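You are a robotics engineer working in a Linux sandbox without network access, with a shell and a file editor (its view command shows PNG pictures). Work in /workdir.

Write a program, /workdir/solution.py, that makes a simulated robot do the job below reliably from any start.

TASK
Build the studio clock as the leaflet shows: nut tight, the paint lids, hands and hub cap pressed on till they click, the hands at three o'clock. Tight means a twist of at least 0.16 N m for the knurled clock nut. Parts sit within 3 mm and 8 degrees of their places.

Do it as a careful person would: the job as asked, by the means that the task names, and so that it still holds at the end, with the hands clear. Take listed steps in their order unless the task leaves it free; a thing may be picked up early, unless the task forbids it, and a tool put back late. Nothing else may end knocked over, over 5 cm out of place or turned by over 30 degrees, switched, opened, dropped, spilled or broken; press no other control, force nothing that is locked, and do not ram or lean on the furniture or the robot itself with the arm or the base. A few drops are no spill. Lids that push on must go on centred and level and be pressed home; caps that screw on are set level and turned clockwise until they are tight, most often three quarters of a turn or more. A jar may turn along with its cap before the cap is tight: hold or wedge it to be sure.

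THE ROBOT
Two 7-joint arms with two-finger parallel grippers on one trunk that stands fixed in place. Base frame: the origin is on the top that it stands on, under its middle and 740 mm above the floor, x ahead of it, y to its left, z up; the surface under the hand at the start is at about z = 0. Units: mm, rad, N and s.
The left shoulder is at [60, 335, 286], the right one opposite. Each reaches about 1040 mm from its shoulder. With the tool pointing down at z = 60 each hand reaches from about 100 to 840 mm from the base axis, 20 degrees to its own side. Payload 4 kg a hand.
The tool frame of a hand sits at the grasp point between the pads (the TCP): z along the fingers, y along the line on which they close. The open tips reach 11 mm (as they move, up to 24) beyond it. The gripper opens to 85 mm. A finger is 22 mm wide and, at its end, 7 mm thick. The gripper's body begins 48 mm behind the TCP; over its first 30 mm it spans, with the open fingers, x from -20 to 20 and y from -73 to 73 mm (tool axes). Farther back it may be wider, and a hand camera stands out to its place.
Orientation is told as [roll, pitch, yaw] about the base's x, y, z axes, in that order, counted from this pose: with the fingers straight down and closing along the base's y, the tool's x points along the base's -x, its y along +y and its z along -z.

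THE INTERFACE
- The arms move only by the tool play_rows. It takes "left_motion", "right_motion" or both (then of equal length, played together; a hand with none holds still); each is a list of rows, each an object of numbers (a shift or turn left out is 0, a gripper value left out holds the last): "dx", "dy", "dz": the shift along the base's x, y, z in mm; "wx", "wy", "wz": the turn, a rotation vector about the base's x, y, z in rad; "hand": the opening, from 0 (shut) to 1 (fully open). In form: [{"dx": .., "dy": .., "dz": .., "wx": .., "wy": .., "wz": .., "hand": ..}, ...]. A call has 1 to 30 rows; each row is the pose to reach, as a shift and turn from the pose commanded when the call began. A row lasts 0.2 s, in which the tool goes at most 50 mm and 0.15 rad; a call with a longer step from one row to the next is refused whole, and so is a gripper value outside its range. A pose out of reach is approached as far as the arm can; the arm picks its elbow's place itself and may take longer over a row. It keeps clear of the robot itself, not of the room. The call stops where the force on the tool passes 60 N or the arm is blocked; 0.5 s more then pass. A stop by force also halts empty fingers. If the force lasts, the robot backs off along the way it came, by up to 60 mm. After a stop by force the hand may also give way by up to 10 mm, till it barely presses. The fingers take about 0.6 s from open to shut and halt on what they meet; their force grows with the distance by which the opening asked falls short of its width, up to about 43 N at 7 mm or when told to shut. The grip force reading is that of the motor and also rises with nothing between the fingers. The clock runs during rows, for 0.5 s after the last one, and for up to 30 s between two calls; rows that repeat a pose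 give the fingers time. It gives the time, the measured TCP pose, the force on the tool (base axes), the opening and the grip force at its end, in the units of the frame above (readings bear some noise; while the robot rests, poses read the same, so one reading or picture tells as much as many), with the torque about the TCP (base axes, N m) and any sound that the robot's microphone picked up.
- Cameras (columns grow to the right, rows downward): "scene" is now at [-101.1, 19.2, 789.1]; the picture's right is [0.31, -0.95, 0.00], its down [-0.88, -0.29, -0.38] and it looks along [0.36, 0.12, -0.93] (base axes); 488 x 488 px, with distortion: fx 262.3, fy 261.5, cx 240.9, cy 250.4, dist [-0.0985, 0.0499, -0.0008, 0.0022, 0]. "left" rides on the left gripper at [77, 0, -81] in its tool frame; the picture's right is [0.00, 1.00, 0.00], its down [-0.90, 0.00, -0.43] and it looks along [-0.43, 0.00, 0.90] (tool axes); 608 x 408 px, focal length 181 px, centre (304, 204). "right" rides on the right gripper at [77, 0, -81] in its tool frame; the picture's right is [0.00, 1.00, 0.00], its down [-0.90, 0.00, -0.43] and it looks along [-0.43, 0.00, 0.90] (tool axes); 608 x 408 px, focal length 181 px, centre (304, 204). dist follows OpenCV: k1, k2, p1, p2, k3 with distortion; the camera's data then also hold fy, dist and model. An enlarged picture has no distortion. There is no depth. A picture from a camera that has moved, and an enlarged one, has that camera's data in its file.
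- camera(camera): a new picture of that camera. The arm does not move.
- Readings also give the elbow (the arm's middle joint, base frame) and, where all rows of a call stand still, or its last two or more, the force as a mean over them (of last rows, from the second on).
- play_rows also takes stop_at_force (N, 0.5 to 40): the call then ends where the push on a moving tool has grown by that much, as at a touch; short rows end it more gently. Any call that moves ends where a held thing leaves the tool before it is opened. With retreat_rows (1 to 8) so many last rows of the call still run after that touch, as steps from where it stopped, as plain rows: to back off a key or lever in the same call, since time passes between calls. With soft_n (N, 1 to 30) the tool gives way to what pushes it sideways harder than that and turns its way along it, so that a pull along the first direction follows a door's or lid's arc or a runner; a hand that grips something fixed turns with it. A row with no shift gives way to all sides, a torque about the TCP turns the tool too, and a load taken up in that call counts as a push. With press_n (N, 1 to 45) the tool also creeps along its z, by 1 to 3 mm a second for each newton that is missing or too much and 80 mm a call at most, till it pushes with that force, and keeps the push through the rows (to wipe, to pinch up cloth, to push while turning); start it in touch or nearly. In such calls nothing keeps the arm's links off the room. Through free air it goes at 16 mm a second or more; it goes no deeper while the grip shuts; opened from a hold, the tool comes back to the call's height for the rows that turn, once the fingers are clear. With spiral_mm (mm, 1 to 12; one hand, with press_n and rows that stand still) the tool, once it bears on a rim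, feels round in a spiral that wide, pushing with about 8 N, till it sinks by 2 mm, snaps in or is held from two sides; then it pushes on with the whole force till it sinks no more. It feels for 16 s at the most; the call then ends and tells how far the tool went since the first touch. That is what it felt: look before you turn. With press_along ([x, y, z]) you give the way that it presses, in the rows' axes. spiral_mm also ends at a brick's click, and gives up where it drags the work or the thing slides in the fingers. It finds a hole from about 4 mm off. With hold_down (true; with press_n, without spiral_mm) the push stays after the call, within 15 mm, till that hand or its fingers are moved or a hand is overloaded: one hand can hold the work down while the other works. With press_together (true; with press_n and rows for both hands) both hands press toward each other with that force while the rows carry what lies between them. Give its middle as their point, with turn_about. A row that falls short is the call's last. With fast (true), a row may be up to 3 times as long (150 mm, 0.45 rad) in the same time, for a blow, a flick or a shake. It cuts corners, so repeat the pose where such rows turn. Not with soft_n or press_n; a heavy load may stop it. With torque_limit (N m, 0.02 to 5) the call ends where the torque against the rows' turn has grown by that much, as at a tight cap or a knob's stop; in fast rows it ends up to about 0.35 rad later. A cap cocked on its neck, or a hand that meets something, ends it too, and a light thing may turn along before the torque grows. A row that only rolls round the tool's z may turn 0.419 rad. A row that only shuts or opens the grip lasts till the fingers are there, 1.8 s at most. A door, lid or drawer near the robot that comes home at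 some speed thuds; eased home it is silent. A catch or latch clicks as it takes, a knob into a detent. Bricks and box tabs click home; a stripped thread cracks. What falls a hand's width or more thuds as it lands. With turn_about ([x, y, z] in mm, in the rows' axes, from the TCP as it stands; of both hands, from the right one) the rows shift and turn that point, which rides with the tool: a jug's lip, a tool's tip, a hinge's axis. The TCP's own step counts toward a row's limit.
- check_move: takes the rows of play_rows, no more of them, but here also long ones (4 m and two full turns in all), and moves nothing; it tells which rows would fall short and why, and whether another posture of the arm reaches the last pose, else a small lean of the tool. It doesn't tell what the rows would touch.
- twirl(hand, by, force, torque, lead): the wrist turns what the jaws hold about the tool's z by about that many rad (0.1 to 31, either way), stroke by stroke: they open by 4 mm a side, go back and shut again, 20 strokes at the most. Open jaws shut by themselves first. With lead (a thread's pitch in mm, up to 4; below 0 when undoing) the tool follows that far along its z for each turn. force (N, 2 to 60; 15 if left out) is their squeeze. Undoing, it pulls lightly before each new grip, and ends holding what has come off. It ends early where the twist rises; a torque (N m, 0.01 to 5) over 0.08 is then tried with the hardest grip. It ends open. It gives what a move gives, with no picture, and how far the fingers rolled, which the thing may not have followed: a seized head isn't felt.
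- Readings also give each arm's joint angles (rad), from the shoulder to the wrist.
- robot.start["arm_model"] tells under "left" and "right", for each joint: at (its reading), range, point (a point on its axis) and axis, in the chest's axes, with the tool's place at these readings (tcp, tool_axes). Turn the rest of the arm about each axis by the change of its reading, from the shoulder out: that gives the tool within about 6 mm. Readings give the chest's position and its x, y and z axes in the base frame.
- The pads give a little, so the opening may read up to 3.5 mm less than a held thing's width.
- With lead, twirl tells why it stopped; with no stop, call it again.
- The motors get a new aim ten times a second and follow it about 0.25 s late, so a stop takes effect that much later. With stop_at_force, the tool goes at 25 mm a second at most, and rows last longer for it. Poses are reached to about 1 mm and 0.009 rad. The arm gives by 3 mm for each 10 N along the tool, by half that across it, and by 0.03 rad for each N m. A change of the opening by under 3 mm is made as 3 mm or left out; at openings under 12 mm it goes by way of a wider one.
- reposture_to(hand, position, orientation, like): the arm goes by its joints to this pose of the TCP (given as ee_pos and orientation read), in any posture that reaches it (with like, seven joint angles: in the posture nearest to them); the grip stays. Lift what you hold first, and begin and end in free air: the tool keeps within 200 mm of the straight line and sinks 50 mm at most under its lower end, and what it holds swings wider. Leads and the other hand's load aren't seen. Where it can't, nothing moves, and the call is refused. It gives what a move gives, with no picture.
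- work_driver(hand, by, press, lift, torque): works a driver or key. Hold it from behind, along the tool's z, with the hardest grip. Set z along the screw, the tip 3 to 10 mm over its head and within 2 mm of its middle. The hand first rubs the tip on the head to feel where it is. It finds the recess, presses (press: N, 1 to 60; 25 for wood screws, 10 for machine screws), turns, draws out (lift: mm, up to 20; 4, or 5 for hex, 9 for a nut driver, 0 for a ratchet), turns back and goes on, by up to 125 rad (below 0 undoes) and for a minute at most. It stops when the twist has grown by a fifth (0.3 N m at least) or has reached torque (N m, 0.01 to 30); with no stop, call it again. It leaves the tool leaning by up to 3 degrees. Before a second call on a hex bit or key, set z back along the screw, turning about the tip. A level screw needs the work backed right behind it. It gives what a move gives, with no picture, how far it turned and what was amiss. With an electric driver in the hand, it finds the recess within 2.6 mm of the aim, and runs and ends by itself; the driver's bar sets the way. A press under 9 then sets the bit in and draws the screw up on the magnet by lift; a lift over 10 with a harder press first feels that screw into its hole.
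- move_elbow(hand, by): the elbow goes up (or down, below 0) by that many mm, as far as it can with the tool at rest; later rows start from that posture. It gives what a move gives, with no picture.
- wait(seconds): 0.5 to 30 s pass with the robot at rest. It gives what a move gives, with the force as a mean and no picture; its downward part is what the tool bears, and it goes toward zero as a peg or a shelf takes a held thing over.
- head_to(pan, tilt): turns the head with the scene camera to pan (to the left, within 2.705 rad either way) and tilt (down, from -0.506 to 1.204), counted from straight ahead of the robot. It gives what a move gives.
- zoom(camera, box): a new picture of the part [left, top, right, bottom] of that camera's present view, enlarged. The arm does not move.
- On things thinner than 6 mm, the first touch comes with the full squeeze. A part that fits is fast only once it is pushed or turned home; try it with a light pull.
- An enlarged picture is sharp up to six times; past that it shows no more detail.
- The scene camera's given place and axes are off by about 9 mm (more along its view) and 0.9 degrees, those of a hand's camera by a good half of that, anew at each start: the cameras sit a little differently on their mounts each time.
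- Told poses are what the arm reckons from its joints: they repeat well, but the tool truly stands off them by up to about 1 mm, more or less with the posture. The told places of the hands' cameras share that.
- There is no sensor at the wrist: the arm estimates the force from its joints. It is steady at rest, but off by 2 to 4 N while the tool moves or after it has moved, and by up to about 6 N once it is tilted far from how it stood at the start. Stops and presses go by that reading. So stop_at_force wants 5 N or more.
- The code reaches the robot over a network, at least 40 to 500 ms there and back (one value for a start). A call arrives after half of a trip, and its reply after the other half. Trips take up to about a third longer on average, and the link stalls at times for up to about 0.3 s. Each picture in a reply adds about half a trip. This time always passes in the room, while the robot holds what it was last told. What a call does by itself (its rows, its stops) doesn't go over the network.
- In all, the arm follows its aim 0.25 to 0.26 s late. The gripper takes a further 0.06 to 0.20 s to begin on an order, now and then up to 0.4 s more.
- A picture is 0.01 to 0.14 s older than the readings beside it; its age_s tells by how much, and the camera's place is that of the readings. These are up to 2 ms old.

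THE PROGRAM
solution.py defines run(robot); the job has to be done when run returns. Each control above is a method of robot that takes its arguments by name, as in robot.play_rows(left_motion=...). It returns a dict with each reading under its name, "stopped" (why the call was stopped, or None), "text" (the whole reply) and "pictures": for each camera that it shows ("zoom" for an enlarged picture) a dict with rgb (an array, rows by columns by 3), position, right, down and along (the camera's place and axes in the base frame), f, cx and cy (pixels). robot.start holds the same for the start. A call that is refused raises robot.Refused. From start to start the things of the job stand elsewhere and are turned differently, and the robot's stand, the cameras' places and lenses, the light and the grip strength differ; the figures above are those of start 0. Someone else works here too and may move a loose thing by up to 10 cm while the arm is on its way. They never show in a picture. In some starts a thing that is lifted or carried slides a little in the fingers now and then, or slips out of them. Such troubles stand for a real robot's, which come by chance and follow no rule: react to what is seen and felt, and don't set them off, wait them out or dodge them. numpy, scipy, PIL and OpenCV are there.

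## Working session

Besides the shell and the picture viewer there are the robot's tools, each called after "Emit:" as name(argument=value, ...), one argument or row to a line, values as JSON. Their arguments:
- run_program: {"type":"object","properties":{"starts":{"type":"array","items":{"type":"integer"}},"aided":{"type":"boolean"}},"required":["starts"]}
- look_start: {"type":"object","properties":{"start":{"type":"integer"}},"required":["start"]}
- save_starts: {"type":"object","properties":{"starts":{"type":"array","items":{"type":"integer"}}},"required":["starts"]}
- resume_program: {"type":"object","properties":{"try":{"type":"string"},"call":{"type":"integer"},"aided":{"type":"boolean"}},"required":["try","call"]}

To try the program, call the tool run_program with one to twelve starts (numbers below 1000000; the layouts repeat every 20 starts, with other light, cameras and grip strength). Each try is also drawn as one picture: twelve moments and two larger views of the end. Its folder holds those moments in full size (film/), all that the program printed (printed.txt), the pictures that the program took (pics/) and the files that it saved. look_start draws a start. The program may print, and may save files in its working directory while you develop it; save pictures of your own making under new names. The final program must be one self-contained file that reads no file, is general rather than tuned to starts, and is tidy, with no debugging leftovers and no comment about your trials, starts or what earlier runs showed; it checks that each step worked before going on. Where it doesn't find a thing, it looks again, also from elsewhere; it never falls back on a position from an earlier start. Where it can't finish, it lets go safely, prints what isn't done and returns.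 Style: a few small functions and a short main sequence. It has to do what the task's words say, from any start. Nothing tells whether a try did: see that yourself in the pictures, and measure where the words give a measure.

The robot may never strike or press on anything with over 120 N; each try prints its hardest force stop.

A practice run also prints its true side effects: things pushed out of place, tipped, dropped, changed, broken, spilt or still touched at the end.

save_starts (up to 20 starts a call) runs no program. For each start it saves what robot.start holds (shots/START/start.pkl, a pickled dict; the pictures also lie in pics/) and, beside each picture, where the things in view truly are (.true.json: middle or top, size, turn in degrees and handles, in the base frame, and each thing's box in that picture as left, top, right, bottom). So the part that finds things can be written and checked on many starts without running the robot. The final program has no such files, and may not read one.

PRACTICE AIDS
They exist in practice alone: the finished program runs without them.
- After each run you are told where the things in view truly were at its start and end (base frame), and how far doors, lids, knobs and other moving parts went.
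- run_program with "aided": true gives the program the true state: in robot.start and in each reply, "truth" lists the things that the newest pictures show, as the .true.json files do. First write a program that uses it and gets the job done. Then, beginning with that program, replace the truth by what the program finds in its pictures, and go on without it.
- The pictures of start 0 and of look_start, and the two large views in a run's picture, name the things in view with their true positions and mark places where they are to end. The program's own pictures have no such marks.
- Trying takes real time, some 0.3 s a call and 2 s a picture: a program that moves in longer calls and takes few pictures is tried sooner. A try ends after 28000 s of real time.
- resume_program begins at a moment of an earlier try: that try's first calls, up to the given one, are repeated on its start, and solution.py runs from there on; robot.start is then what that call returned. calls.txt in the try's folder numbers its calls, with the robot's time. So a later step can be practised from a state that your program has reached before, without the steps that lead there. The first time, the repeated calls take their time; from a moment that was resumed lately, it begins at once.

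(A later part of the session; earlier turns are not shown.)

```bash
cd /workdir
grep -H "twist" runs/04[67]*/log.txt | awk -F'[/ ]+' '{if($2!=p)printf "\n%s",$2; p=$2; printf " %s@%s",$5,$7}'; echo; grep -h -A2 "twist" runs/04[67]*/log.txt | grep "loc seek_clock" | awk '{print $NF}' | tr '\n' ' '; echo; for s in 41 46 57 59; do grep -B3 "move stopped in r.*left the tool" runs/047_start$s/log.txt | sed 's/\. /  /g; s/  */ /g' | cut -c1-150; done; grep -n "60 N\|passed\|force on" runs/047_start56/log.txt | cut -c1-220 | head -5; ls runs/047_start41/v* | tail -1;  ls runs/047_start57/v* | tail -1;  ls runs/047_start59/v* | tail -1
```

```text
046_start22 0.16@27.3 0.16@27.6 0.21@29.3 0.22@29.6 0.20@30.0 0.17@30.5 0.13@31.5 0.16@32.3 0.09@34.0 0.18@34.3 0.23@34.9 0.23@35.2 0.34@35.6
046_start4 0.18@35.2 0.40@35.8 0.47@35.8
047_start41 0.38@36.3
047_start43 0.24@35.0
047_start46 0.07@29.5 0.08@31.4 0.16@31.9 0.34@35.4
047_start48 0.19@23.6 0.13@24.8 0.13@29.7 0.16@31.0 0.18@32.0 0.13@34.5 0.16@34.8 0.47@35.2
047_start49 0.07@33.9 0.20@35.1 0.36@35.7
047_start50 0.34@35.2
047_start51 0.26@23.6
047_start53 0.19@35.7 0.24@36.4
047_start56 0.10@24.0 0.01@25.9 0.12@29.1 0.18@35.1 0.26@35.5
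047_start57 0.21@35.2 0.30@35.8
047_start59 0.16@35.9 0.35@36.2
12.8 -3.6 -13.0 -9.0 -3.4 -1.1 -1.1 -1.7 -4.4 -0.0 -16.1 -12.7 6.0 -8.1 
 lower -0.2 [ 371.66 -226.54 7.55 -2.1 0.01] F[-0.3 1.1 1.4] o35.7 
 grip 0 -> [ 371.76 -226.44 7.75 -2.1 0.01] F[-0.2 1 1.7] o23.7 
 hover right black lid #600 t1083
 move stopped in row [ 329.92 -182.09 90.07 -2.04 -0 ] F[-0.8 2.1 2.9] o0.0 heard: thud | stopped in row 7 (right hand): the held thing left the tool 
 lower -0.2 [171.18 6.96 11.35 -0.06 0.01] F[ 0.6 -0.4 -0.5] o41.2 
 grip 22 -> [171.33 6.95 11.77 -0.06 0 ] F[ 1.1 -0.6 -1 ] o21.2 
 hover right gasket #87 t194
 move stopped in row [170.47 6.91 71.25 -0.06 0.01] F[-0.4 -0.3 -0.1] o21.2 stopped in row 2 (right hand): the held thing left the tool q[ 0.56 0.69 -
 lower 0.6 [ 499.79 -113.11 -0.52 -0.97 0 ] F[-0.3 -0.2 0.8] o69.1 
 grip 0 -> [ 500.13 -112.99 -0.72 -0.97 0 ] F[-0.3 -0.3 0.8] o55.9 
 hover right movement #65 t158
 move stopped in row [ 475.43 -113.39 90.68 -0.97 0 ] F[0.7 0.1 0.1] o0.0 stopped in row 4 (right hand): the held thing left the tool q[-0 0.74 -0.78 
--
 lower -0.7 [ 322.46 -256.82 7.08 1.84 -0 ] F[-0.1 -0.4 -3.3] o34.8 
 grip 0 -> [ 322.36 -256.92 7.38 1.84 -0 ] F[-0.1 -0.3 -3.1] o23.6 
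 hover left purple lid #606 t1112
 move stopped in row [ 323.06 -254.92 89.58 1.84 -0 ] F[ 1.2 1 -2 ] o0.0 stopped in row 5 (left hand): the held thing left the tool q[ 1 0.99 -0.37 0.
 lower 0.4 [303.22 -91.56 8.08 1.04 -0 ] F[-1.5 -0.8 -0.7] o34.9 
 grip 0 -> [303.32 -91.66 8.38 1.04 -0 ] F[-1.5 -0.9 -0.3] o23.7 
 hover left pink lid #373 t662
 move stopped in row [282.05 -20.19 89.48 1.3 0 ] F[-0.2 -1.1 -1 ] o0.0 stopped in row 8 (left hand): the held thing left the tool q[ 0.61 0.57 -0.56 
252:   press 45 None [277.15 353.82 47.69 2.81 0.01] F[0.6 3.2 2.1] o0.0 stops so far: 1, the hardest at 80 N | stopped in row 7 (left hand): the force on the tool passed its limit at 80 N (the readings are from after th
runs/047_start41/v142.jpg
runs/047_start57/v128.jpg
runs/047_start59/v077.jpg
```

```bash
cd /workdir && ls && wc -l src/*.py dev/*.py && cat src/00* src/10_geometry.py src/15_parts.py 2>/dev/null
```

```text
build.sh
dev
lg.sh
pics
rs.sh
runs
shots
solution.py
src
start0
tmp
tr.sh
   105 src/10_geometry.py
    29 src/15_parts.py
    60 src/17_colours.py
    54 src/18_kit.py
   228 src/20_vision.py
    85 src/25_finding.py
   234 src/30_arm.py
   167 src/40_bench.py
   134 src/50_planning.py
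   150 src/60_handling.py
   266 src/70_fitting.py
    41 dev/base0.py
    22 dev/base1.py
    42 dev/c1.py
    21 dev/data.py
    47 dev/dbg.py
    14 dev/e1.py
    28 dev/e10.py
     6 dev/e11.py
    20 dev/e12.py
    27 dev/e13.py
     5 dev/e14.py
    15 dev/e15.py
     4 dev/e16.py
     8 dev/e17.py
    18 dev/e18.py
    25 dev/e19.py
    30 dev/e2.py
     6 dev/e20.py
    30 dev/e3.py
    24 dev/e4.py
    23 dev/e5.py
    18 dev/e6.py
    11 dev/e7.py
    21 dev/e8.py
     8 dev/e9.py
    88 dev/tools.py
    94 dev/trace.py
    12 dev/x1.py
  2220 total
"""Builds the studio clock. Units: mm, rad, N. Poses are 4 x 4 matrices in the base frame."""
import itertools
from contextlib import suppress
from dataclasses import dataclass, replace
from functools import cached_property

import cv2
import numpy as np
from scipy.ndimage import binary_opening, distance_transform_edt, map_coordinates
from scipy.optimize import least_squares
from scipy.spatial.transform import Rotation

PI = np.pi


class Trouble(Exception):
    """A step did not work."""


# ---------------------------------------------------------------- poses

def pose(x=0.0, y=0.0, z=0.0, yaw=0.0, pitch=0.0, roll=0.0):
    (a, b, c), (p, q, r) = np.cos([yaw, pitch, roll]).tolist(), np.sin([yaw, pitch, roll]).tolist()
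    return np.array([[a * b, a * q * r - p * c, a * q * c + p * r, x],
                     [p * b, p * q * r + a * c, p * q * c - a * r, y],
                     [-q, b * r, b * c, z], [0, 0, 0, 1]], float)


def nudge(step):
    """The pose that a shift and a rotation vector make."""
    frame = pose(*step[:3])
    frame[:3, :3] = Rotation.from_rotvec(step[3:6]).as_matrix()
    return frame


def shifted(frame, step, axes):
    """A pose after a shift and a turn about its own origin, both told in other axes."""
    return pose(*frame[:3, 3]) @ nudge(np.r_[axes @ step[:3], axes @ step[3:6]]) @ pose(*-frame[:3, 3]) @ frame


def apply(frame, points):
    return np.asarray(points, float) @ frame[:3, :3].T + frame[:3, 3]


def xy(frame):
    return frame[:2, 3]


def heading(frame):
    return np.arctan2(frame[1, 0], frame[0, 0])


def lean(frame):
    return np.arccos(min(frame[2, 2], 1.0))


def wrap(angle):
    return (angle + PI) % (2 * PI) - PI


def length(vectors):
    return np.linalg.norm(vectors, axis=-1)


def direction(angle):
    return np.stack([np.cos(angle), np.sin(angle)], -1)


# ---------------------------------------------------------------- shapes

def circle(radius, z, centre=(0.0, 0.0), count=48):
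    points = centre + radius * direction(np.arange(count) * 2 * PI / count)
    return np.c_[points, np.full(count, z)]


def turned(*profile):
    """A convex solid of revolution from (radius, z) pairs."""
    return np.vstack([circle(radius, z) for radius, z in profile])


def box(xs, ys, zs):
    return np.array([(x, y, z) for x in xs for y in ys for z in zs], float)


def block(xs, ys, zs, chamfer):
    """A box with its edges taken off."""
    sides = np.array([xs, ys, zs], float)
    return np.vstack([box(*sides + np.outer(inset, (chamfer, -chamfer))) for inset in 1 - np.eye(3)])


def rod(z, *profile):
    """A convex round rod along x from (radius, x) pairs."""
    return turned(*profile)[:, [2, 0, 1]] + [0, 0, z]


class Shape:
    """What shows of a thing: convex solids (later ones in front), rims (with the sign of their step in
    brightness), the two ends of bores that one sees through, and solids that only hide."""

    def __init__(self, solids=(), rims=(), bores=(), hidden=()):
        self.solids, self.rims, self.bores, self.hidden = list(solids), list(rims), list(bores), list(hidden)
        self.points = np.vstack(self.solids + [rim for rim, _ in self.rims])
        self.size = max(length(self.points[:, :2]))


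def clock_hand(hub, bore, reach):
    """A clock hand that points along x."""
    shank = rod(2.6, (2, -18.3), (2.6, -6), (2.8, reach - 9), (2, reach - 4.5), (0.2, reach))
    return Shape([shank, turned((hub, 0), (hub, 7.3), (hub - 0.5, 7.8))], [(circle(bore, 7.8), 0)])


def ring(outer, inner, height):
    return Shape([turned((outer, 0), (outer, height))], bores=[(circle(inner, 0), circle(inner, height))])


# The clock's frame: x toward three o'clock, y toward twelve, the origin under the shaft.
POCKET_SIDE = [(28.8, -28.8), (28.8, -13.05), (46.1, -13.05), (46.1, 13.05), (28.8, 13.05), (28.8, 28.8), (9.8, 28.8), (9.8, 40)]
POCKET = np.array([(x, y, 20) for x, y in POCKET_SIDE] + [(-x, y, 20) for x, y in POCKET_SIDE[::-1]])
PINS = [(36, 45), (-36, 45)]
WELLS = {hour: 80 * direction(PI / 2 - hour * PI / 6) for hour in range(1, 13)}
SHAFT = [turned((4.9, 16), (4.9, 37), (3.9, 39)), turned((3.0, 39), (3.0, 47), (2.4, 48)),
         turned((1.7, 48), (1.7, 60), (0.8, 62))]

BACK = Shape([turned((100, 0), (100, 20))], [(POCKET, 1)])
MOVEMENT = Shape([block((-8.6, 8.6), (27, 38.5), (0, 15.4), 0.5), block((-27.6, 27.6), (-27.6, 27.6), (0, 15.8), 1)] + SHAFT,
                 [(circle(3, 16, (0, 33.5)), -1)])
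PALETTE = Shape(rims=[(circle(12.35, 8, well), 1) for well in WELLS.values()]
                + [(circle(3.1, 8, pin), 1) for pin in PINS] + [(circle(4.8, 8), 1)])
GASKET, WASHER = ring(12.6, 5.35, 2), ring(10.6, 5.35, 1.3)
SQUEEZED_GASKET = Shape([GASKET.solids[0] * (1.02, 0.89, 1)], bores=[[end * (1, 0.82, 1) for end in GASKET.bores[0]]])
NUT = Shape(rims=[(circle(10.2, 10), 0), (circle(5.2, 10), 1)])
LID = Shape([turned((11.3, 0), (11.7, 3), (11.8, 15.8), (11.2, 17))], [(circle(10.35, 17), 0)])
HOUR_HAND, MINUTE_HAND = clock_hand(7.8, 3.2, 48), clock_hand(6.8, 1.95, 65)
CAP = Shape([turned((6.2, 0), (6.4, 8.9), (3.5, 11.5))])
```

```bash
cd /workdir && cat src/17_colours.py src/18_kit.py src/20_vision.py
```

```text
# ---------------------------------------------------------------- colours

# As they show once a picture is balanced so that the table has its colour.
TABLE = (150, 175, 150)
COLOURS = [("table", TABLE), ("table", (95, 113, 96)), ("wood", (177, 142, 92)), ("wood", (140, 108, 70)),
           ("slate", (93, 109, 113)), ("rubber", (168, 81, 64)), ("brass", (224, 187, 73)), ("brass", (150, 115, 35)),
           ("brass", (226, 215, 105)), ("brass", (226, 220, 145)),
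           ("yellow", (234, 220, 62)), ("orange", (219, 138, 59)), ("red", (196, 62, 54)), ("pink", (232, 124, 161)),
           ("purple", (143, 85, 155)), ("blue", (60, 108, 175)), ("teal", (52, 159, 152)), ("green", (147, 200, 74)),
           ("brown", (113, 80, 58)), ("black", (55, 56, 54)), ("grey", (132, 138, 135)), ("white", (232, 239, 223))]
GROUND = "table wood"


def among(colours):
    """For each of the known colours, whether it is one of these."""
    return np.array([name in colours.split() for name, _ in COLOURS])


def hue_and_tone(rgb):
    red, green, blue = np.moveaxis(np.log(np.asarray(rgb, np.float32) + 20), -1, 0)
    return np.stack([red - green, blue - green, 0.1 * (red + green + blue)], -1)


def colour_labels(rgb):
    """For each pixel, the number of the nearest of the known colours."""
    rgb = cv2.GaussianBlur(rgb, (0, 0), 0.8)
    red, blue, tone = np.moveaxis(hue_and_tone(rgb), -1, 0)
    greenish = (abs(red + blue + 0.26) < 0.13) & (abs(red - blue) < 0.22) & (tone > 1.35)
    table = np.median(rgb[greenish], 0) if greenish.mean() > 0.02 else TABLE
    known = hue_and_tone([colour for _, colour in COLOURS])
    return np.argmax(hue_and_tone(rgb * np.divide(TABLE, table)) @ known.T - np.sum(known ** 2, 1) / 2, -1)


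def dots(z, *spots):
    return np.array([(x, y, z) for x, y in spots], float)


def rings(z, *radii):
    return np.vstack([circle(radius, z, count=12) for radius in radii])


# Marks tell a thing by the colours at points of it; the first point is the one to search for.
def lid_marks(colour):
    return [(colour, rings(17, 0, 4, 7.5)), (GROUND, rings(8.5, 17, 19)), (GROUND, rings(8.5, 23, 27))]


def hand_marks(tip, reach):
    return [(tip, box((reach - 7, reach - 9, reach - 5), [0], [4])), ("black", box(range(-10, reach - 26, 4), [0], [5])),
            ("black grey", rings(7, 4.5)), (GROUND, box((-16, 15, 25, 35), (-7.5, 7.5), [2]))]


BACK_MARKS = [("slate", dots(20, (0, -70))), ("slate", rings(20, 70, 90)), (GROUND, rings(10, 120))]
MOVEMENT_MARKS = [("black", box((18, -18, -22, 22), (-20, -10, 10, 20), [16])), ("black grey slate", box((-6, 6), (30, 34), [15])),
                  (GROUND, dots(10, (-23, 37), (23, 37), (-18, 40), (18, 40))), (GROUND, rings(8, 50))]
PALETTE_MARKS = [("wood", dots(8, (-52, 0))), ("wood", rings(8, 30, 100)), ("wood", box((-115, -165), (-15, 0, 15), [8])),
                 ("table", dots(8, (-140, 12), (-195, 0), (-140, 92), (-150, -85), (122, 0), (0, 125), (0, -125)))]
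GASKET_MARKS = [("rubber red", rings(2, 8, 10.5)), ("wood brown black", rings(2, 1.5)), (GROUND + " brown", rings(0, 17))]
WASHER_MARKS = [("brass yellow", rings(1, 7.5, 8.5)), ("wood brown black", rings(1, 1.5)), (GROUND + " brown", rings(0, 15))]
NUT_MARKS = [("white grey", rings(10, 7.5, 8.5)), ("black brown slate wood", rings(10, 1.5)), (GROUND, rings(5, 19))]
CAP_MARKS = [("brass", dots(7, (0, 0))), ("brass yellow white", rings(7, 2, 4.5)), (GROUND, rings(5, 10.5, 12)), (GROUND, rings(5, 15, 18))]
# ---------------------------------------------------------------- the kit

def angles(count):
    return np.arange(count) * 2 * PI / count


@dataclass(eq=False)
class Part:
    name: str
    shape: Shape
    marks: list
    seat: np.ndarray            # its place in the clock's frame
    width: float = 0.0          # between the pads
    gape: float = 0.0           # the opening that lets it go
    tip: float = 0.0            # how high above its foot the finger tips end
    squeeze: float = 0.0        # the opening asked while it is held
    middle: tuple = (0, 0, 5)   # the point between the pads, before the turn of the grip
    grips: tuple = tuple(angles(24))
    grounds: tuple = (0, 8)     # the heights at which it may lie, the likeliest first
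    yaws: int = 1               # how many turns to try when looking for it
    keyed: bool = False         # whether its turn matters
    fuss: float = 5             # the cost of fitting it with the tool tilted


def lid(colour, hour):
    return Part(colour + " lid", LID, lid_marks(colour), pose(*WELLS[hour], 24.2), 23.3, 30, 9, middle=(0, 0, 13))


back = Part("back", BACK, BACK_MARKS, pose(), grounds=(0,), keyed=True)
movement = Part("movement", MOVEMENT, MOVEMENT_MARKS, pose(z=4), 55, 64, grips=(PI / 2, -PI / 2), yaws=24, keyed=True, fuss=30)
gasket = Part("gasket", GASKET, GASKET_MARKS, pose(z=20), 22.5, 36, -4.5, 22, (0, 0, 1), (0, PI), (16, 8, 0))
palette = Part("palette", PALETTE, PALETTE_MARKS, pose(z=21.5), 66, 73, -4.5, 0, (69.3, 0, 5), tuple(angles(12)[3:10]), (29.5, 0), 36, True)
washer = Part("washer", WASHER, WASHER_MARKS, pose(z=29.7), 22.4, 32, -3.5, 18, (0, 0, 1), (0, PI), (16, 8, 0))
nut = Part("nut", NUT, NUT_MARKS, pose(z=30.7), 21.5, 29, 1.5, grounds=(8, 0), fuss=40)
lids = [lid(colour, hour) for colour, hour in zip(
    "pink red orange yellow green teal blue purple white grey black brown".split(), (3, 2, 1, 12, 7, 6, 5, 4, 11, 10, 9, 8))]
hour_hand = Part("hour hand", HOUR_HAND, hand_marks("red rubber", 48), pose(z=43.7), 16.3, 24, 1.7,
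                 grips=(0, PI), grounds=(8, 0), yaws=72, keyed=True)
minute_hand = Part("minute hand", MINUTE_HAND, hand_marks("blue", 65), pose(z=52.3, yaw=PI / 2), 14.3, 22, 1.7,
                   grips=(0, PI), grounds=(8, 0), yaws=72, keyed=True)
cap = Part("hub cap", CAP, CAP_MARKS, pose(z=60.5), 13.3, 21, 1.7)
STEPS = [movement, gasket, palette, washer, nut, *lids, hour_hand, minute_hand, cap]


def face(built):
    """What shows of the clock once these parts are on it."""
    if palette not in built:
        return BACK
    top = 28.8 if nut in built else 29.6
    return Shape([apply(part.seat, turned((12.35, 4.6), (11.8, 15.3), (11.2, 16.5))) for part in lids if part in built],
                 [(circle(12.35, top, xy(part.seat)), 1) for part in lids if part not in built]
                 + [(circle(3.1, top, pin), 1) for pin in PINS])


# ---------------------------------------------------------------- pictures

class View:
    """A picture with its camera; mount is the camera's true pose relative to the told one."""

    def __init__(self, picture, mount=np.eye(4)):
        self.rgb = np.asarray(picture["rgb"], np.float32)
        self.focal, self.middle = picture["f"], np.array([picture["cx"], picture["cy"]])
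        self.told = pose(*picture["position"])
        axes = np.array([picture["right"], picture["down"], picture["along"]]).T
        self.told[:3, :3] = Rotation.from_matrix(axes).as_matrix()
        self.camera = self.told @ mount
        self.blockers = []
        self.blurs = {}

    def project(self, points):
        local = (points - self.camera[:3, 3]) @ self.camera[:3, :3]
        return self.middle + self.focal * local[..., :2] / np.maximum(local[..., 2:], 1.0)

    def on_level(self, pixels, z):
        """Where the rays of these pixels meet a level plane."""
        flat = (np.asarray(pixels, float) - self.middle) / self.focal
        rays = np.concatenate([flat, np.ones_like(flat[..., :1])], -1) @ self.camera[:3, :3].T
        return self.camera[:3, 3] + rays * (z - self.camera[2, 3]) / np.minimum(rays[..., 2:], -0.05)

    def scale(self, point):
        """Pixels for a millimetre at that point."""
        return self.focal / max((point - self.camera[:3, 3]) @ self.camera[:3, 2], 1.0)

    def shows(self, pixels, margin=3):
        return np.all((pixels > margin) & (pixels < np.array(self.rgb.shape[1::-1]) - 1 - margin), -1)

    def sample(self, pixels, blur=1.0):
        if blur not in self.blurs:
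            self.blurs[blur] = cv2.GaussianBlur(self.rgb, (0, 0), blur)
        grid = np.clip(pixels, -9, 999).astype(np.float32)
        return cv2.remap(self.blurs[blur], grid, None, cv2.INTER_LINEAR, borderMode=cv2.BORDER_REPLICATE)

    @cached_property
    def labels(self):
        return colour_labels(self.rgb)

    def has(self, colours, points):
        """Which points have one of these colours; a half where they are out of sight."""
        pixels = self.project(points)
        columns, rows = np.moveaxis(np.clip(pixels + 0.5, 0, np.array(self.labels.shape[::-1]) - 1).astype(int), -1, 0)
        return np.where(self.shows(pixels, 0), among(colours)[self.labels[rows, columns]], 0.5)

    def hull(self, points):
        return cv2.convexHull(self.project(points).astype(np.float32), returnPoints=False)[:, 0]

    def contour(self, points):
        return cv2.convexHull(self.project(points).astype(np.float32))[:, 0]


def spread(view, frame, loop, spacing):
    """Points spaced evenly along a closed line in the picture, with its outward normals there."""
    loop = np.vstack([loop, loop[:1]])
    pixels = view.project(apply(frame, loop))
    steps = np.diff(pixels, axis=0)
    run = np.r_[0, np.cumsum(length(steps))]
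    at = np.linspace(0, run[-1], int(np.clip(run[-1] / spacing, 10, 90)), endpoint=False) + 1e-3
    points = np.stack([np.interp(at, run, column) for column in loop.T], 1)
    along = steps[np.clip(np.searchsorted(run, at) - 1, 0, len(steps) - 1)]
    sense = np.sign(np.sum(pixels[:-1, 0] * pixels[1:, 1] - pixels[1:, 0] * pixels[:-1, 1]))
    return points, sense * along[:, ::-1] * [1, -1] / np.maximum(length(along)[:, None], 1e-9)


def inside(pixels, hull, margin):
    """Which pixels lie within a hull that is widened by the margin."""
    result = np.all((pixels > hull.min(0) - margin) & (pixels < hull.max(0) + margin), 1)
    result[result] = [cv2.pointPolygonTest(hull, tuple(pixel), True) > -margin for pixel in pixels[result]]
    return result


def outline(view, shape, frame):
    """The edges of a shape that should be in sight: own points, normals in the picture, signs of the step."""
    solids = [apply(frame, solid) for solid in shape.solids]
    hulls = [view.contour(solid) for solid in solids]
    lines = [(solid[view.hull(solids[i])], 0, hulls[i + 1:], None) for i, solid in enumerate(shape.solids)]
    lines += [(rim, sign, [], None) for rim, sign in shape.rims]
    lines += [(ends[i], 0, [], view.contour(apply(frame, ends[1 - i]))) for ends in shape.bores for i in (0, 1)]
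    blockers = [view.contour(solid) for solid in view.blockers + [apply(frame, solid) for solid in shape.hidden]]
    found = []
    for loop, sign, covers, window in lines:
        points, normals = spread(view, frame, loop, 6.0)
        pixels = view.project(apply(frame, points))
        seen = view.shows(pixels, 6) & (window is None or inside(pixels, window, 0.3))
        for hull in covers + blockers:
            seen &= ~inside(pixels, hull, 3)
        found.append((points[seen], normals[seen], np.full(seen.sum(), sign)))
    return [np.concatenate(column) for column in zip(*found)]


def contrast(inner, outer, signs):
    """Strength of a colour step, relative to the brightness; none where its sign is wrong."""
    step = outer - inner
    strength = length(step) / (length(outer + inner) / 2 + 90)
    return np.where(signs * step.sum(-1) < 0, 0.0, strength)


def search(view, shape, frame, reach, turn=0.0, plane=np.eye(3)):
    """The shift and turn in a plane, within reach, that lays the outline best on the picture's edges."""
    scale = view.scale(frame[:3, 3])
    size = shape.size
    step = max(reach / 8, 1.5 / scale)
    while True:
        blur = round(max(1.0, 0.6 * step * scale), 1)
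        ticks = np.arange(-np.ceil(reach / step), np.ceil(reach / step) + 1) * step
        shifts = box(ticks, ticks, [0]) @ plane.T
        turns = np.ceil(turn * size / step / 1.5)
        best = (-1.0, frame)
        for angle in np.linspace(-turn, turn, 2 * int(turns) + 1):
            trial = shifted(frame, np.r_[0, 0, 0, 0, 0, angle], plane)
            points, normals, signs = outline(view, shape, trial)
            if len(points) < 8:
                continue
            pixels = view.project(apply(trial, points) + shifts[:, None])
            steps = contrast(view.sample(pixels - blur * normals, blur), view.sample(pixels + blur * normals, blur), signs)
            scores = np.mean(steps / (steps + 0.08), 1)
            if scores.max() > best[0]:
                best = (scores.max(), pose(*shifts[scores.argmax()]) @ trial)
        frame = best[1]
        if step * scale < 2.5:
            return frame
        reach, turn, step = 1.5 * step, min(turn, 2 * step / size), step / 2.5


def edges(view, shape, frame, reach):
    """For each point of the outline, the strongest edge within reach (pixels) along its normal."""
    points, normals, signs = outline(view, shape, frame)
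    if len(points) < 8:
        return points, normals, normals, np.zeros(len(points), bool)
    pixels = view.project(apply(frame, points))
    offsets = np.arange(-reach - 1.5, reach + 1.6, 0.5)
    colours = view.sample(pixels[:, None] + normals[:, None] * offsets[:, None])
    steps = length(colours[:, 4:] - colours[:, :-4]) * (contrast(colours[:, :-4], colours[:, 4:], signs[:, None]) > 0)
    rows, peak = np.arange(len(points)), np.clip(steps.argmax(1), 1, steps.shape[1] - 2)
    before, top, after = (steps[rows, peak + k] for k in (-1, 0, 1))
    fine = offsets[peak + 2] + 0.25 * (before - after) / np.minimum(before - 2 * top + after, -1e-6)
    return points, normals, pixels + normals * fine[:, None], (top >= np.maximum(before, after)) & (top > 7)


def adjust(views, shape, place, slack, reaches=(5, 3, 2.5)):
    """Fits numbers, each known to within its slack, to the edges; place turns them into the shape's pose.

    Gives the numbers and the share of the outline that lies on edges."""
    def misses(numbers):
        frame = place(numbers * slack)
        return np.concatenate([np.sum((view.project(apply(frame, points[found])) - pixels[found]) * normals[found], 1)
                               for view, (points, normals, pixels, found) in zip(views, matches)])

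    def costs(numbers):
        miss = misses(numbers)
        return np.r_[np.sign(miss) * np.sqrt(np.log1p((3 * miss / reach) ** 2)) / 2, numbers]

    numbers = np.zeros(len(slack))
    for reach in reaches:
        frame = place(numbers * slack)
        matches = [edges(view, shape, frame, reach) for view in views]
        numbers = least_squares(costs, numbers, x_scale="jac", max_nfev=15).x
    return numbers * slack, np.sum(np.abs(misses(numbers)) < 1.3) / max(sum(len(m[0]) for m in matches), 25)


def locate(view, shape, guess, reach, turn=0.0, rise=0.0, tip=0.0):
    """The pose of a shape near a guess, and the share of its outline that the picture confirms."""
    frame = search(view, shape, guess, reach, turn)
    slack = np.array([3, 3, rise, tip, tip, min(turn, 0.1)])
    numbers, share = adjust([view], shape, lambda numbers: frame @ nudge(numbers), slack)
    return frame @ nudge(numbers), share


def locate_held(view, shape, guess, hand, turn):
    """The pose of a shape that may have slid along the pads and turned on them, and the share that is confirmed."""
    pads = hand[:3, [2, 0, 1]]
    frame = search(view, shape, pose(*3 * pads[:, 0]) @ guess, 7, turn, pads[:, [0, 2, 2]] * (1, 0.2, 1))
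    slack = np.array([3, 0.1, 0.5, 0.01, 0.01, 0.005 + turn / 8])
    numbers, share = adjust([view], shape, lambda numbers: shifted(frame, numbers, pads), slack)
    return shifted(frame, numbers, pads), share


def calibrate(views, shape, frames):
    """The camera's mount with which all views show the shape in one place, that place, and the share confirmed."""
    def place(numbers):
        for view in views:
            view.camera = view.told @ mount @ nudge(numbers[:6])
        return middle @ pose(numbers[6], numbers[7], 0, numbers[8])

    def costs(numbers):
        points = apply(place(numbers * slack), shape.points)
        return np.concatenate([(view.project(points) - pixels).ravel() / 10 for view, pixels in zip(views, seen)] + [numbers])

    seen = [view.project(apply(frame, shape.points)) for view, frame in zip(views, frames)]
    mount, middle = np.linalg.inv(views[0].told) @ views[0].camera, pose(*xy(frames[0]), 0, heading(frames[0]))
    slack = np.array([6, 6, 6, 0.012, 0.012, 0.012, 20, 20, 0.1])
    numbers = least_squares(costs, np.zeros(9)).x * slack
    mount, middle = mount @ nudge(numbers[:6]), place(numbers)
    numbers, share = adjust(views, shape, place, slack / 2)
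    return mount @ nudge(numbers[:6]), place(numbers), share


def spot(view, marks, ground, yaws):
    """Level poses at which a thing's marks fit the picture, each with its score, the best first."""
    colours, points = marks[0]
    size = max(length(points[:, :2]).max() for _, points in marks)
    stride = int(np.clip(size * view.focal / view.camera[2, 3] / 16, 1, 12))
    pixels = np.argwhere(among(colours)[view.labels[::stride, ::stride]])[:, ::-1] * stride
    anchors = view.on_level(pixels, ground + points[0, 2])
    anchors = anchors[length(anchors - view.camera[:3, 3]) < 1400]
    trials = []
    for yaw in yaws:
        turn = pose(yaw=yaw)
        places = anchors - apply(turn, points[0])
        scores = np.ones(len(places))
        for names, marked in marks:
            scores = scores * view.has(names, places[:, None] + apply(turn, marked)).mean(1)
            places, scores = places[scores > 0.15], scores[scores > 0.15]
        trials.append(np.c_[places, np.full(len(places), yaw), scores])
    trials, found = np.vstack(trials), []
    while len(trials) and len(found) < 3:
        best = trials[trials[:, 4].argmax()]
        near = length(trials[:, :2] - best[:2]) < size
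        alike = trials[near & (trials[:, 4] > 0.9 * best[4]) & (trials[:, 3] == best[3])]
        found.append((best[4], pose(*alike.mean(0)[:4])))
        trials = trials[~near]
    return found
```

```bash
cd /workdir && cat src/25_finding.py src/30_arm.py
```

```text
# ---------------------------------------------------------------- finding things

@dataclass
class Sighting:
    score: float
    frame: np.ndarray
    view: View


def fit(view, marks, frame):
    return np.prod([view.has(colours, apply(frame, points)).mean() for colours, points in marks])


def pin_holes(view, frame):
    """How much darker a palette in this pose is where its pin holes should be."""
    tones = [view.sample(view.project(apply(frame, [circle(radius, 8, pin, 12) for pin in PINS]))).mean() for radius in (2.4, 7)]
    return 1 - tones[0] / tones[1]


def right_way_round(view, frame):
    """The palette's wells look the same at every hour; its outline and its pin holes tell the turn."""
    trials = [frame @ pose(yaw=yaw) for yaw in angles(12)]
    return max(trials, key=lambda trial: pin_holes(view, trial) + fit(view, palette.marks, trial))


def sightings(view, part, ground):
    """Where a picture may show the part, judged by its colours and its outline."""
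    found = []
    for score, frame in spot(view, part.marks, ground, angles(part.yaws)):
        turn = PI if part in (back, movement) else 0.2 * part.keyed
        frame, share = locate(view, part.shape, frame, 3 + part.shape.size / 8, turn, rise=4)
        if part is palette:
            frame = right_way_round(view, frame)
        found.append(Sighting(score * (1 + share) / 2, frame, view))
    return found


def likeliest(found, near):
    """The best of some sightings; those near the given pose count for more."""
    return max(found, key=lambda seen: seen.score - length(xy(seen.frame) - xy(near)) / 3000, default=None)


def at_level(view, frame, z):
    """The level pose at this height that looks the same from the camera."""
    return pose(*view.on_level(view.project(frame[:3, 3]), z), heading(frame))


def crossing(views, frames):
    """The point nearest to the lines of sight to these poses."""
    rays = [frame[:3, 3] - view.camera[:3, 3] for view, frame in zip(views, frames)]
    across = [np.eye(3) - np.outer(ray, ray) / (ray @ ray) for ray in rays]
    return np.linalg.solve(sum(across), sum(matrix @ frame[:3, 3] for matrix, frame in zip(across, frames)))


class Table:
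    """Where the top was seen to be bare, and where the leaflets and the wall stand."""
    CELL = 8.0
    GRID = np.stack(np.meshgrid(np.arange(-160, 960, CELL), np.arange(-1200, 1600, CELL), [0.0], indexing="ij"), -1)[:, :, 0]

    def __init__(self, views, low):
        seen = np.any([view.has("table", self.GRID) == 1 for view in views], 0)
        self.bare = cv2.medianBlur(seen.astype(np.uint8), 3) > 0
        self.wall = np.percentile(self.GRID[self.bare][:, 0], 99.5)
        tall = ~self.bare & (self.GRID[..., 0] > LANE + 70)
        for frame in low:
            tall &= length(self.GRID[..., :2] - xy(frame)) > 125
        self.from_tall = distance_transform_edt(~binary_opening(tall, np.ones((7, 18)))) * self.CELL

    def read(self, chart, points):
        cells = (points[..., :2] - self.GRID[0, 0, :2]) / self.CELL
        return map_coordinates(chart, np.moveaxis(cells, -1, 0), order=1, mode="nearest")

    def room(self, points, taken, spared=()):
        """How far the points are from all that lies on the top; taken and spared are (spot, radius) pairs."""
        bare = self.bare.copy()
        for discs, value in ((spared, True), (taken, False)):
            for middle, radius in discs:
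                bare[length(self.GRID[..., :2] - middle) < radius] = value
        return self.read(distance_transform_edt(bare) * self.CELL, points)

    def clearance(self, points):
        """How far points in the air are from the wall and from the leaflets, which lean back."""
        return np.minimum(self.read(self.from_tall, points - 0.55 * points[:, 2:] * [1, 0, 0]), self.wall - points[:, 0])


# ---------------------------------------------------------------- arms

DOWN = np.diag([-1.0, 1.0, -1.0, 1.0])
LENS = np.array([77.0, 0.0, -81.0])
LENS_AXES = np.array([[0, 1, 0], [-0.903, 0, -0.43], [-0.43, 0, 0.903]])
ROW_KEYS = ("dx", "dy", "dz", "wx", "wy", "wz")
CARRY = 90.0    # height of the finger tips on the way
LANE = 330.0    # long ways keep this near to the robot, off the leaflet
BODY = np.vstack([box((-20, 20), (-73, 0, 73), [-48]), box((-45, 60, 100), (-30, 30), (-70, -110)), box([0], (-50, 50), [-300])])
POSTS = [(np.array(middle, float), radius) for middle, radius in (((0, 0), 48), ((-70, 0), 45), ((60, 335), 55), ((60, -335), 55))]


def stance_at(spot, z, yaw, tilt=0.0):
    """A stance: where the shut finger tips end, a yaw that counts whole turns, and a tilt about the closing line."""
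    return np.array([spot[0], spot[1], z, yaw, tilt], float)


def tool(stance):
    """The tool's pose in a stance."""
    x, y, z, yaw, tilt = stance
    return pose(x, y, z + 11 * abs(np.sin(tilt)), yaw, tilt) @ DOWN @ pose(z=-24)


def stance_of(frame, yaw_near):
    """The stance for a pose of the tool."""
    yaw = np.arctan2(-frame[0, 1], frame[1, 1])
    tilt = np.arctan2(frame[2, 0], -frame[2, 2])
    end = apply(frame, (0, 0, 24))
    return stance_at(end, end[2] - 11 * abs(np.sin(tilt)), yaw_near + wrap(yaw - yaw_near), tilt)


def raised(stance, by):
    return stance + np.array([0, 0, by, 0, 0])


def at_height(stance, z):
    return raised(stance, z - stance[2])


def finger(opening, side):
    """One finger's hull in the tool frame."""
    end, pad = np.interp(opening, [0, 25, 35, 56, 73, 85], [24, 23.7, 22.8, 19.7, 15.5, 11]), opening / 2
    section = [(11, 0, end), (11, 7.5, end), (13, 14, end - 8), (18, 36, end - 62), (11, 0, end - 38)]
    return np.array([(sign * x, side * (pad + y), z) for x, y, z in section for sign in (1, -1)])


def outside(value, low, high):
    return np.maximum(0, np.maximum(low - value, value - high))


class Arm:
    def __init__(self, robot, side):
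        self.robot, self.side = robot, side
        self.sign = 1 if side == "left" else -1
        self.shoulder = np.array([60.0, 335.0 * self.sign])
        self.mount, self.calibrated, self.parked = np.eye(4), False, False
        self.clicked = False
        self.load = None    # the pose of a held part in the tool's frame
        self.read(robot.start)
        self.rejoin(2 * PI * self.sign * (self.joints[6] < 0))

    def read(self, reply):
        def value(name):
            return np.array(reply[f"{self.side}_{name}"])
        self.now = pose(*value("ee_pos"), *value("orientation")[::-1]) @ DOWN
        self.opening, self.joints, self.twist = float(value("opening")), value("joint angles"), value("torque")[2]
        self.reply = reply
        self.clicked |= "snap" in reply.get("text", "").partition("heard")[2][:80]
        return reply

    def rejoin(self, yaw_near):
        """Takes the measured pose for the commanded one."""
        self.stance, self.aim = stance_of(self.now, yaw_near), self.now.copy()

    def height(self):
        return stance_of(self.now, 0.0)[2]

    def bearing(self, spot):
        return np.arctan2(*(spot[:2] - self.shoulder)[::-1])

    def within(self, spot, near, far):
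        """The nearest spot whose distance from the shoulder lies between near and far."""
        return self.shoulder + np.clip(length(spot[:2] - self.shoulder), near, far) * direction(self.bearing(spot))

    def yaw(self, spot, roll):
        """The yaw at which the wrist is rolled this far from its stop; it is at ease from 0.4 to 5.2."""
        return self.bearing(spot) + self.sign * roll

    def stance_for(self, frame):
        return stance_of(frame, self.yaw(frame[:3, 3], 2.8))

    def strain(self, stance):
        """How awkward a stance is: near 0 at ease, over 5 out of reach or in touch with the robot's own posts."""
        frame = tool(stance)
        wrist, body = apply(frame, (0, 0, -307)), apply(frame, BODY)
        roll = self.sign * (stance[3] - self.bearing(wrist))
        gap = min(length(body[:, :2] - middle).min() - radius for middle, radius in POSTS)
        return (outside(length(wrist[:2] - self.shoulder), 243, 700) / 4 + 5 * outside(roll, 0.4, 5.2)
                + 0.05 * abs(roll - 2.8) + max(0, 25 - gap) / 8)

    # Moving

    def play(self, rows, **options):
        return self.read(self.robot.play_rows(**{self.side + "_motion": rows}, **options))

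    def row(self, stance):
        goal = tool(stance)
        turn = Rotation.from_matrix(goal[:3, :3] @ self.aim[:3, :3].T).as_rotvec()
        return dict(zip(ROW_KEYS, map(float, np.r_[goal[:3, 3] - self.aim[:3, 3], turn])))

    def line(self, stances, step, angle):
        """Stances at most a step and an angle apart that lead through the given ones."""
        way, last = [], self.stance
        for goal in stances:
            change = goal - last
            count = int(np.ceil(max(length(change[:3]) / step, length(change[3:]) / angle, 1e-9)))
            way += [last + change * k / count for k in range(1, count + 1)]
            last = goal
        return way

    def reaches(self, *stances):
        rows = [self.row(stance) for stance in self.line(stances, 400, 1.2)]
        return "every row is in reach" in self.robot.check_move(**{self.side + "_motion": rows[:30]})["text"]

    def move(self, *stances, opening=None, step=40.0, angle=0.125, dwell=0, **options):
        """Goes through the stances in straight lines; tells why it did not arrive, if it didn't."""
        way = self.line(stances, step, angle)
        way += way[-1:] * dwell
        for first in range(0, len(way), 22):
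            leg = way[first:first + 22]
            rows = [self.row(stance) for stance in leg]
            if opening is not None:
                rows[0]["hand"] = opening / 85
            stopped = self.play(rows, **options)["stopped"]
            miss = self.now[:3, 3] - tool(leg[-1])[:3, 3]
            slew = abs(wrap(stance_of(self.now, 0.0)[3] - leg[-1][3]))
            if stopped or length(miss) > (2 if first + 22 >= len(way) else 8) or slew > 0.05:
                self.rejoin(min(leg, key=lambda stance: np.abs((tool(stance) - self.now) * [99, 99, 99, 1]).sum())[3])
                return stopped or "fell short"
            self.stance, self.aim = leg[-1], pose(*miss / 4) @ tool(leg[-1])
        return None

    def go(self, *stances, **options):
        """Moves through free air."""
        why = self.move(*stances, **options)
        if why == "fell short" and length(self.stance[:3] - stances[-1][:3]) < 25:
            why = self.move(stances[-1], **options)
        if why:
            raise Trouble(f"the {self.side} arm was stopped: {why}")

    def route(self, start, goal):
        """A way through the air that keeps off the leaflet and leads round the robot's own posts."""
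        start, goal = (at_height(stance, max(stance[2], CARRY)) for stance in (start, goal))
        if length(goal[:2] - start[:2]) < 130 and abs(goal[3] - start[3]) < 0.4:
            return [start, goal]
        way = np.linspace(start, goal, 7)
        way[:, 0] = np.minimum(way[:, 0], LANE)
        for middle, radius in POSTS:
            radius += 200 if all(middle == self.shoulder) else 140
            depth = np.sqrt(np.maximum(radius ** 2 - (way[:, 1] - middle[1]) ** 2, 0))
            way[:, 0] = np.where(depth > 0, np.maximum(way[:, 0], middle[0] + depth), way[:, 0])
        return [start, *way, goal]

    def travel(self, goal, **options):
        self.go(*self.route(self.stance, goal), goal, dwell=2, **options)

    def swing(self, spot, z, yaw):
        """Goes by the joints, high up, into the natural posture."""
        if self.stance[2] < 140:
            front = self.shoulder + (320, 0)
            self.travel(stance_at(front, 150, np.clip(self.stance[3], *sorted(self.yaw(front, roll) for roll in (1, 4.6)))))
        bearing = self.bearing(spot)
        like = [-self.sign * bearing, 0.3, 0.0, 1.6, 0.0, 1.3, PI - self.sign * (yaw - bearing)]
        self.read(self.robot.reposture_to(hand=self.side, position=tool(stance_at(spot, z, yaw))[:3, 3].tolist(),
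                                          orientation=[0.0, 0.0, float(wrap(yaw))], like=[*map(float, like)]))
        self.rejoin(yaw)
        self.parked = False

    def park(self):
        if not self.parked:
            self.swing(self.shoulder + 420 * direction(1.2 * self.sign), 200, 2.7 * self.sign)
            self.parked = True

    def limber(self):
        """Comes down to the work, with the elbow up."""
        if self.stance[2] > 140 or self.joints[1] < 0.15 or abs(self.joints[2]) > 1.4:
            self.swing(self.shoulder + (320, 0), 150, 2.7 * self.sign)
            self.go(at_height(self.stance, CARRY + 20))

    def roll_to(self, yaw, **options):
        """Turns the upright tool about its own axis."""
        return self.move(stance_at(self.stance, self.stance[2], yaw), **{"angle": 0.39, **options})

    def lower(self, stance, force=9):
        """Lowers the tool until it is there or bears on something; gives the height that is left."""
        for _ in range(4):
            before = self.height()
            if not self.move(stance, step=4, dwell=2, stop_at_force=force) or self.height() > before - 1:
                break
        return self.height() - stance[2]

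    def press(self, force, rows=8):
        """Pushes straight down, giving way to the sides."""
        self.play([{}] * rows, press_n=force, press_along=[0, 0, -1], soft_n=2)
        self.rejoin(self.stance[3])

    def ease(self):
        """Takes the strain of a push out of the arm."""
        self.press(1.5, rows=10)

    def grip(self, opening):
        for _ in range(3):
            if not self.play([{"hand": opening / 85}])["stopped"]:
                return
            self.rejoin(self.stance[3])

    def look(self, point=None, radius=None):
        """A picture of the hand's camera, enlarged to a ball about a point."""
        zoom = 1.0
        if point is not None:
            ray = apply(np.linalg.inv(self.mount), LENS_AXES @ (apply(np.linalg.inv(self.now), point) - LENS))
            zoom = np.clip(204 * ray[2] / (180.6 * radius), 1, 6)
        if zoom < 1.1:
            picture = self.robot.camera(camera=self.side)["pictures"][self.side]
        else:
            whole = np.array([304.0, 204.0])
            middle = np.clip(whole + 180.6 * ray[:2] / ray[2], whole / zoom, 2 * whole - whole / zoom)
            corners = np.r_[middle - whole / zoom, middle + whole / zoom]
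            picture = self.robot.zoom(camera=self.side, box=corners.tolist())["pictures"]["zoom"]
        view = View(picture, self.mount)
        view.blockers = [apply(self.now, finger(self.opening, side)) for side in (1, -1)]
        return view
```

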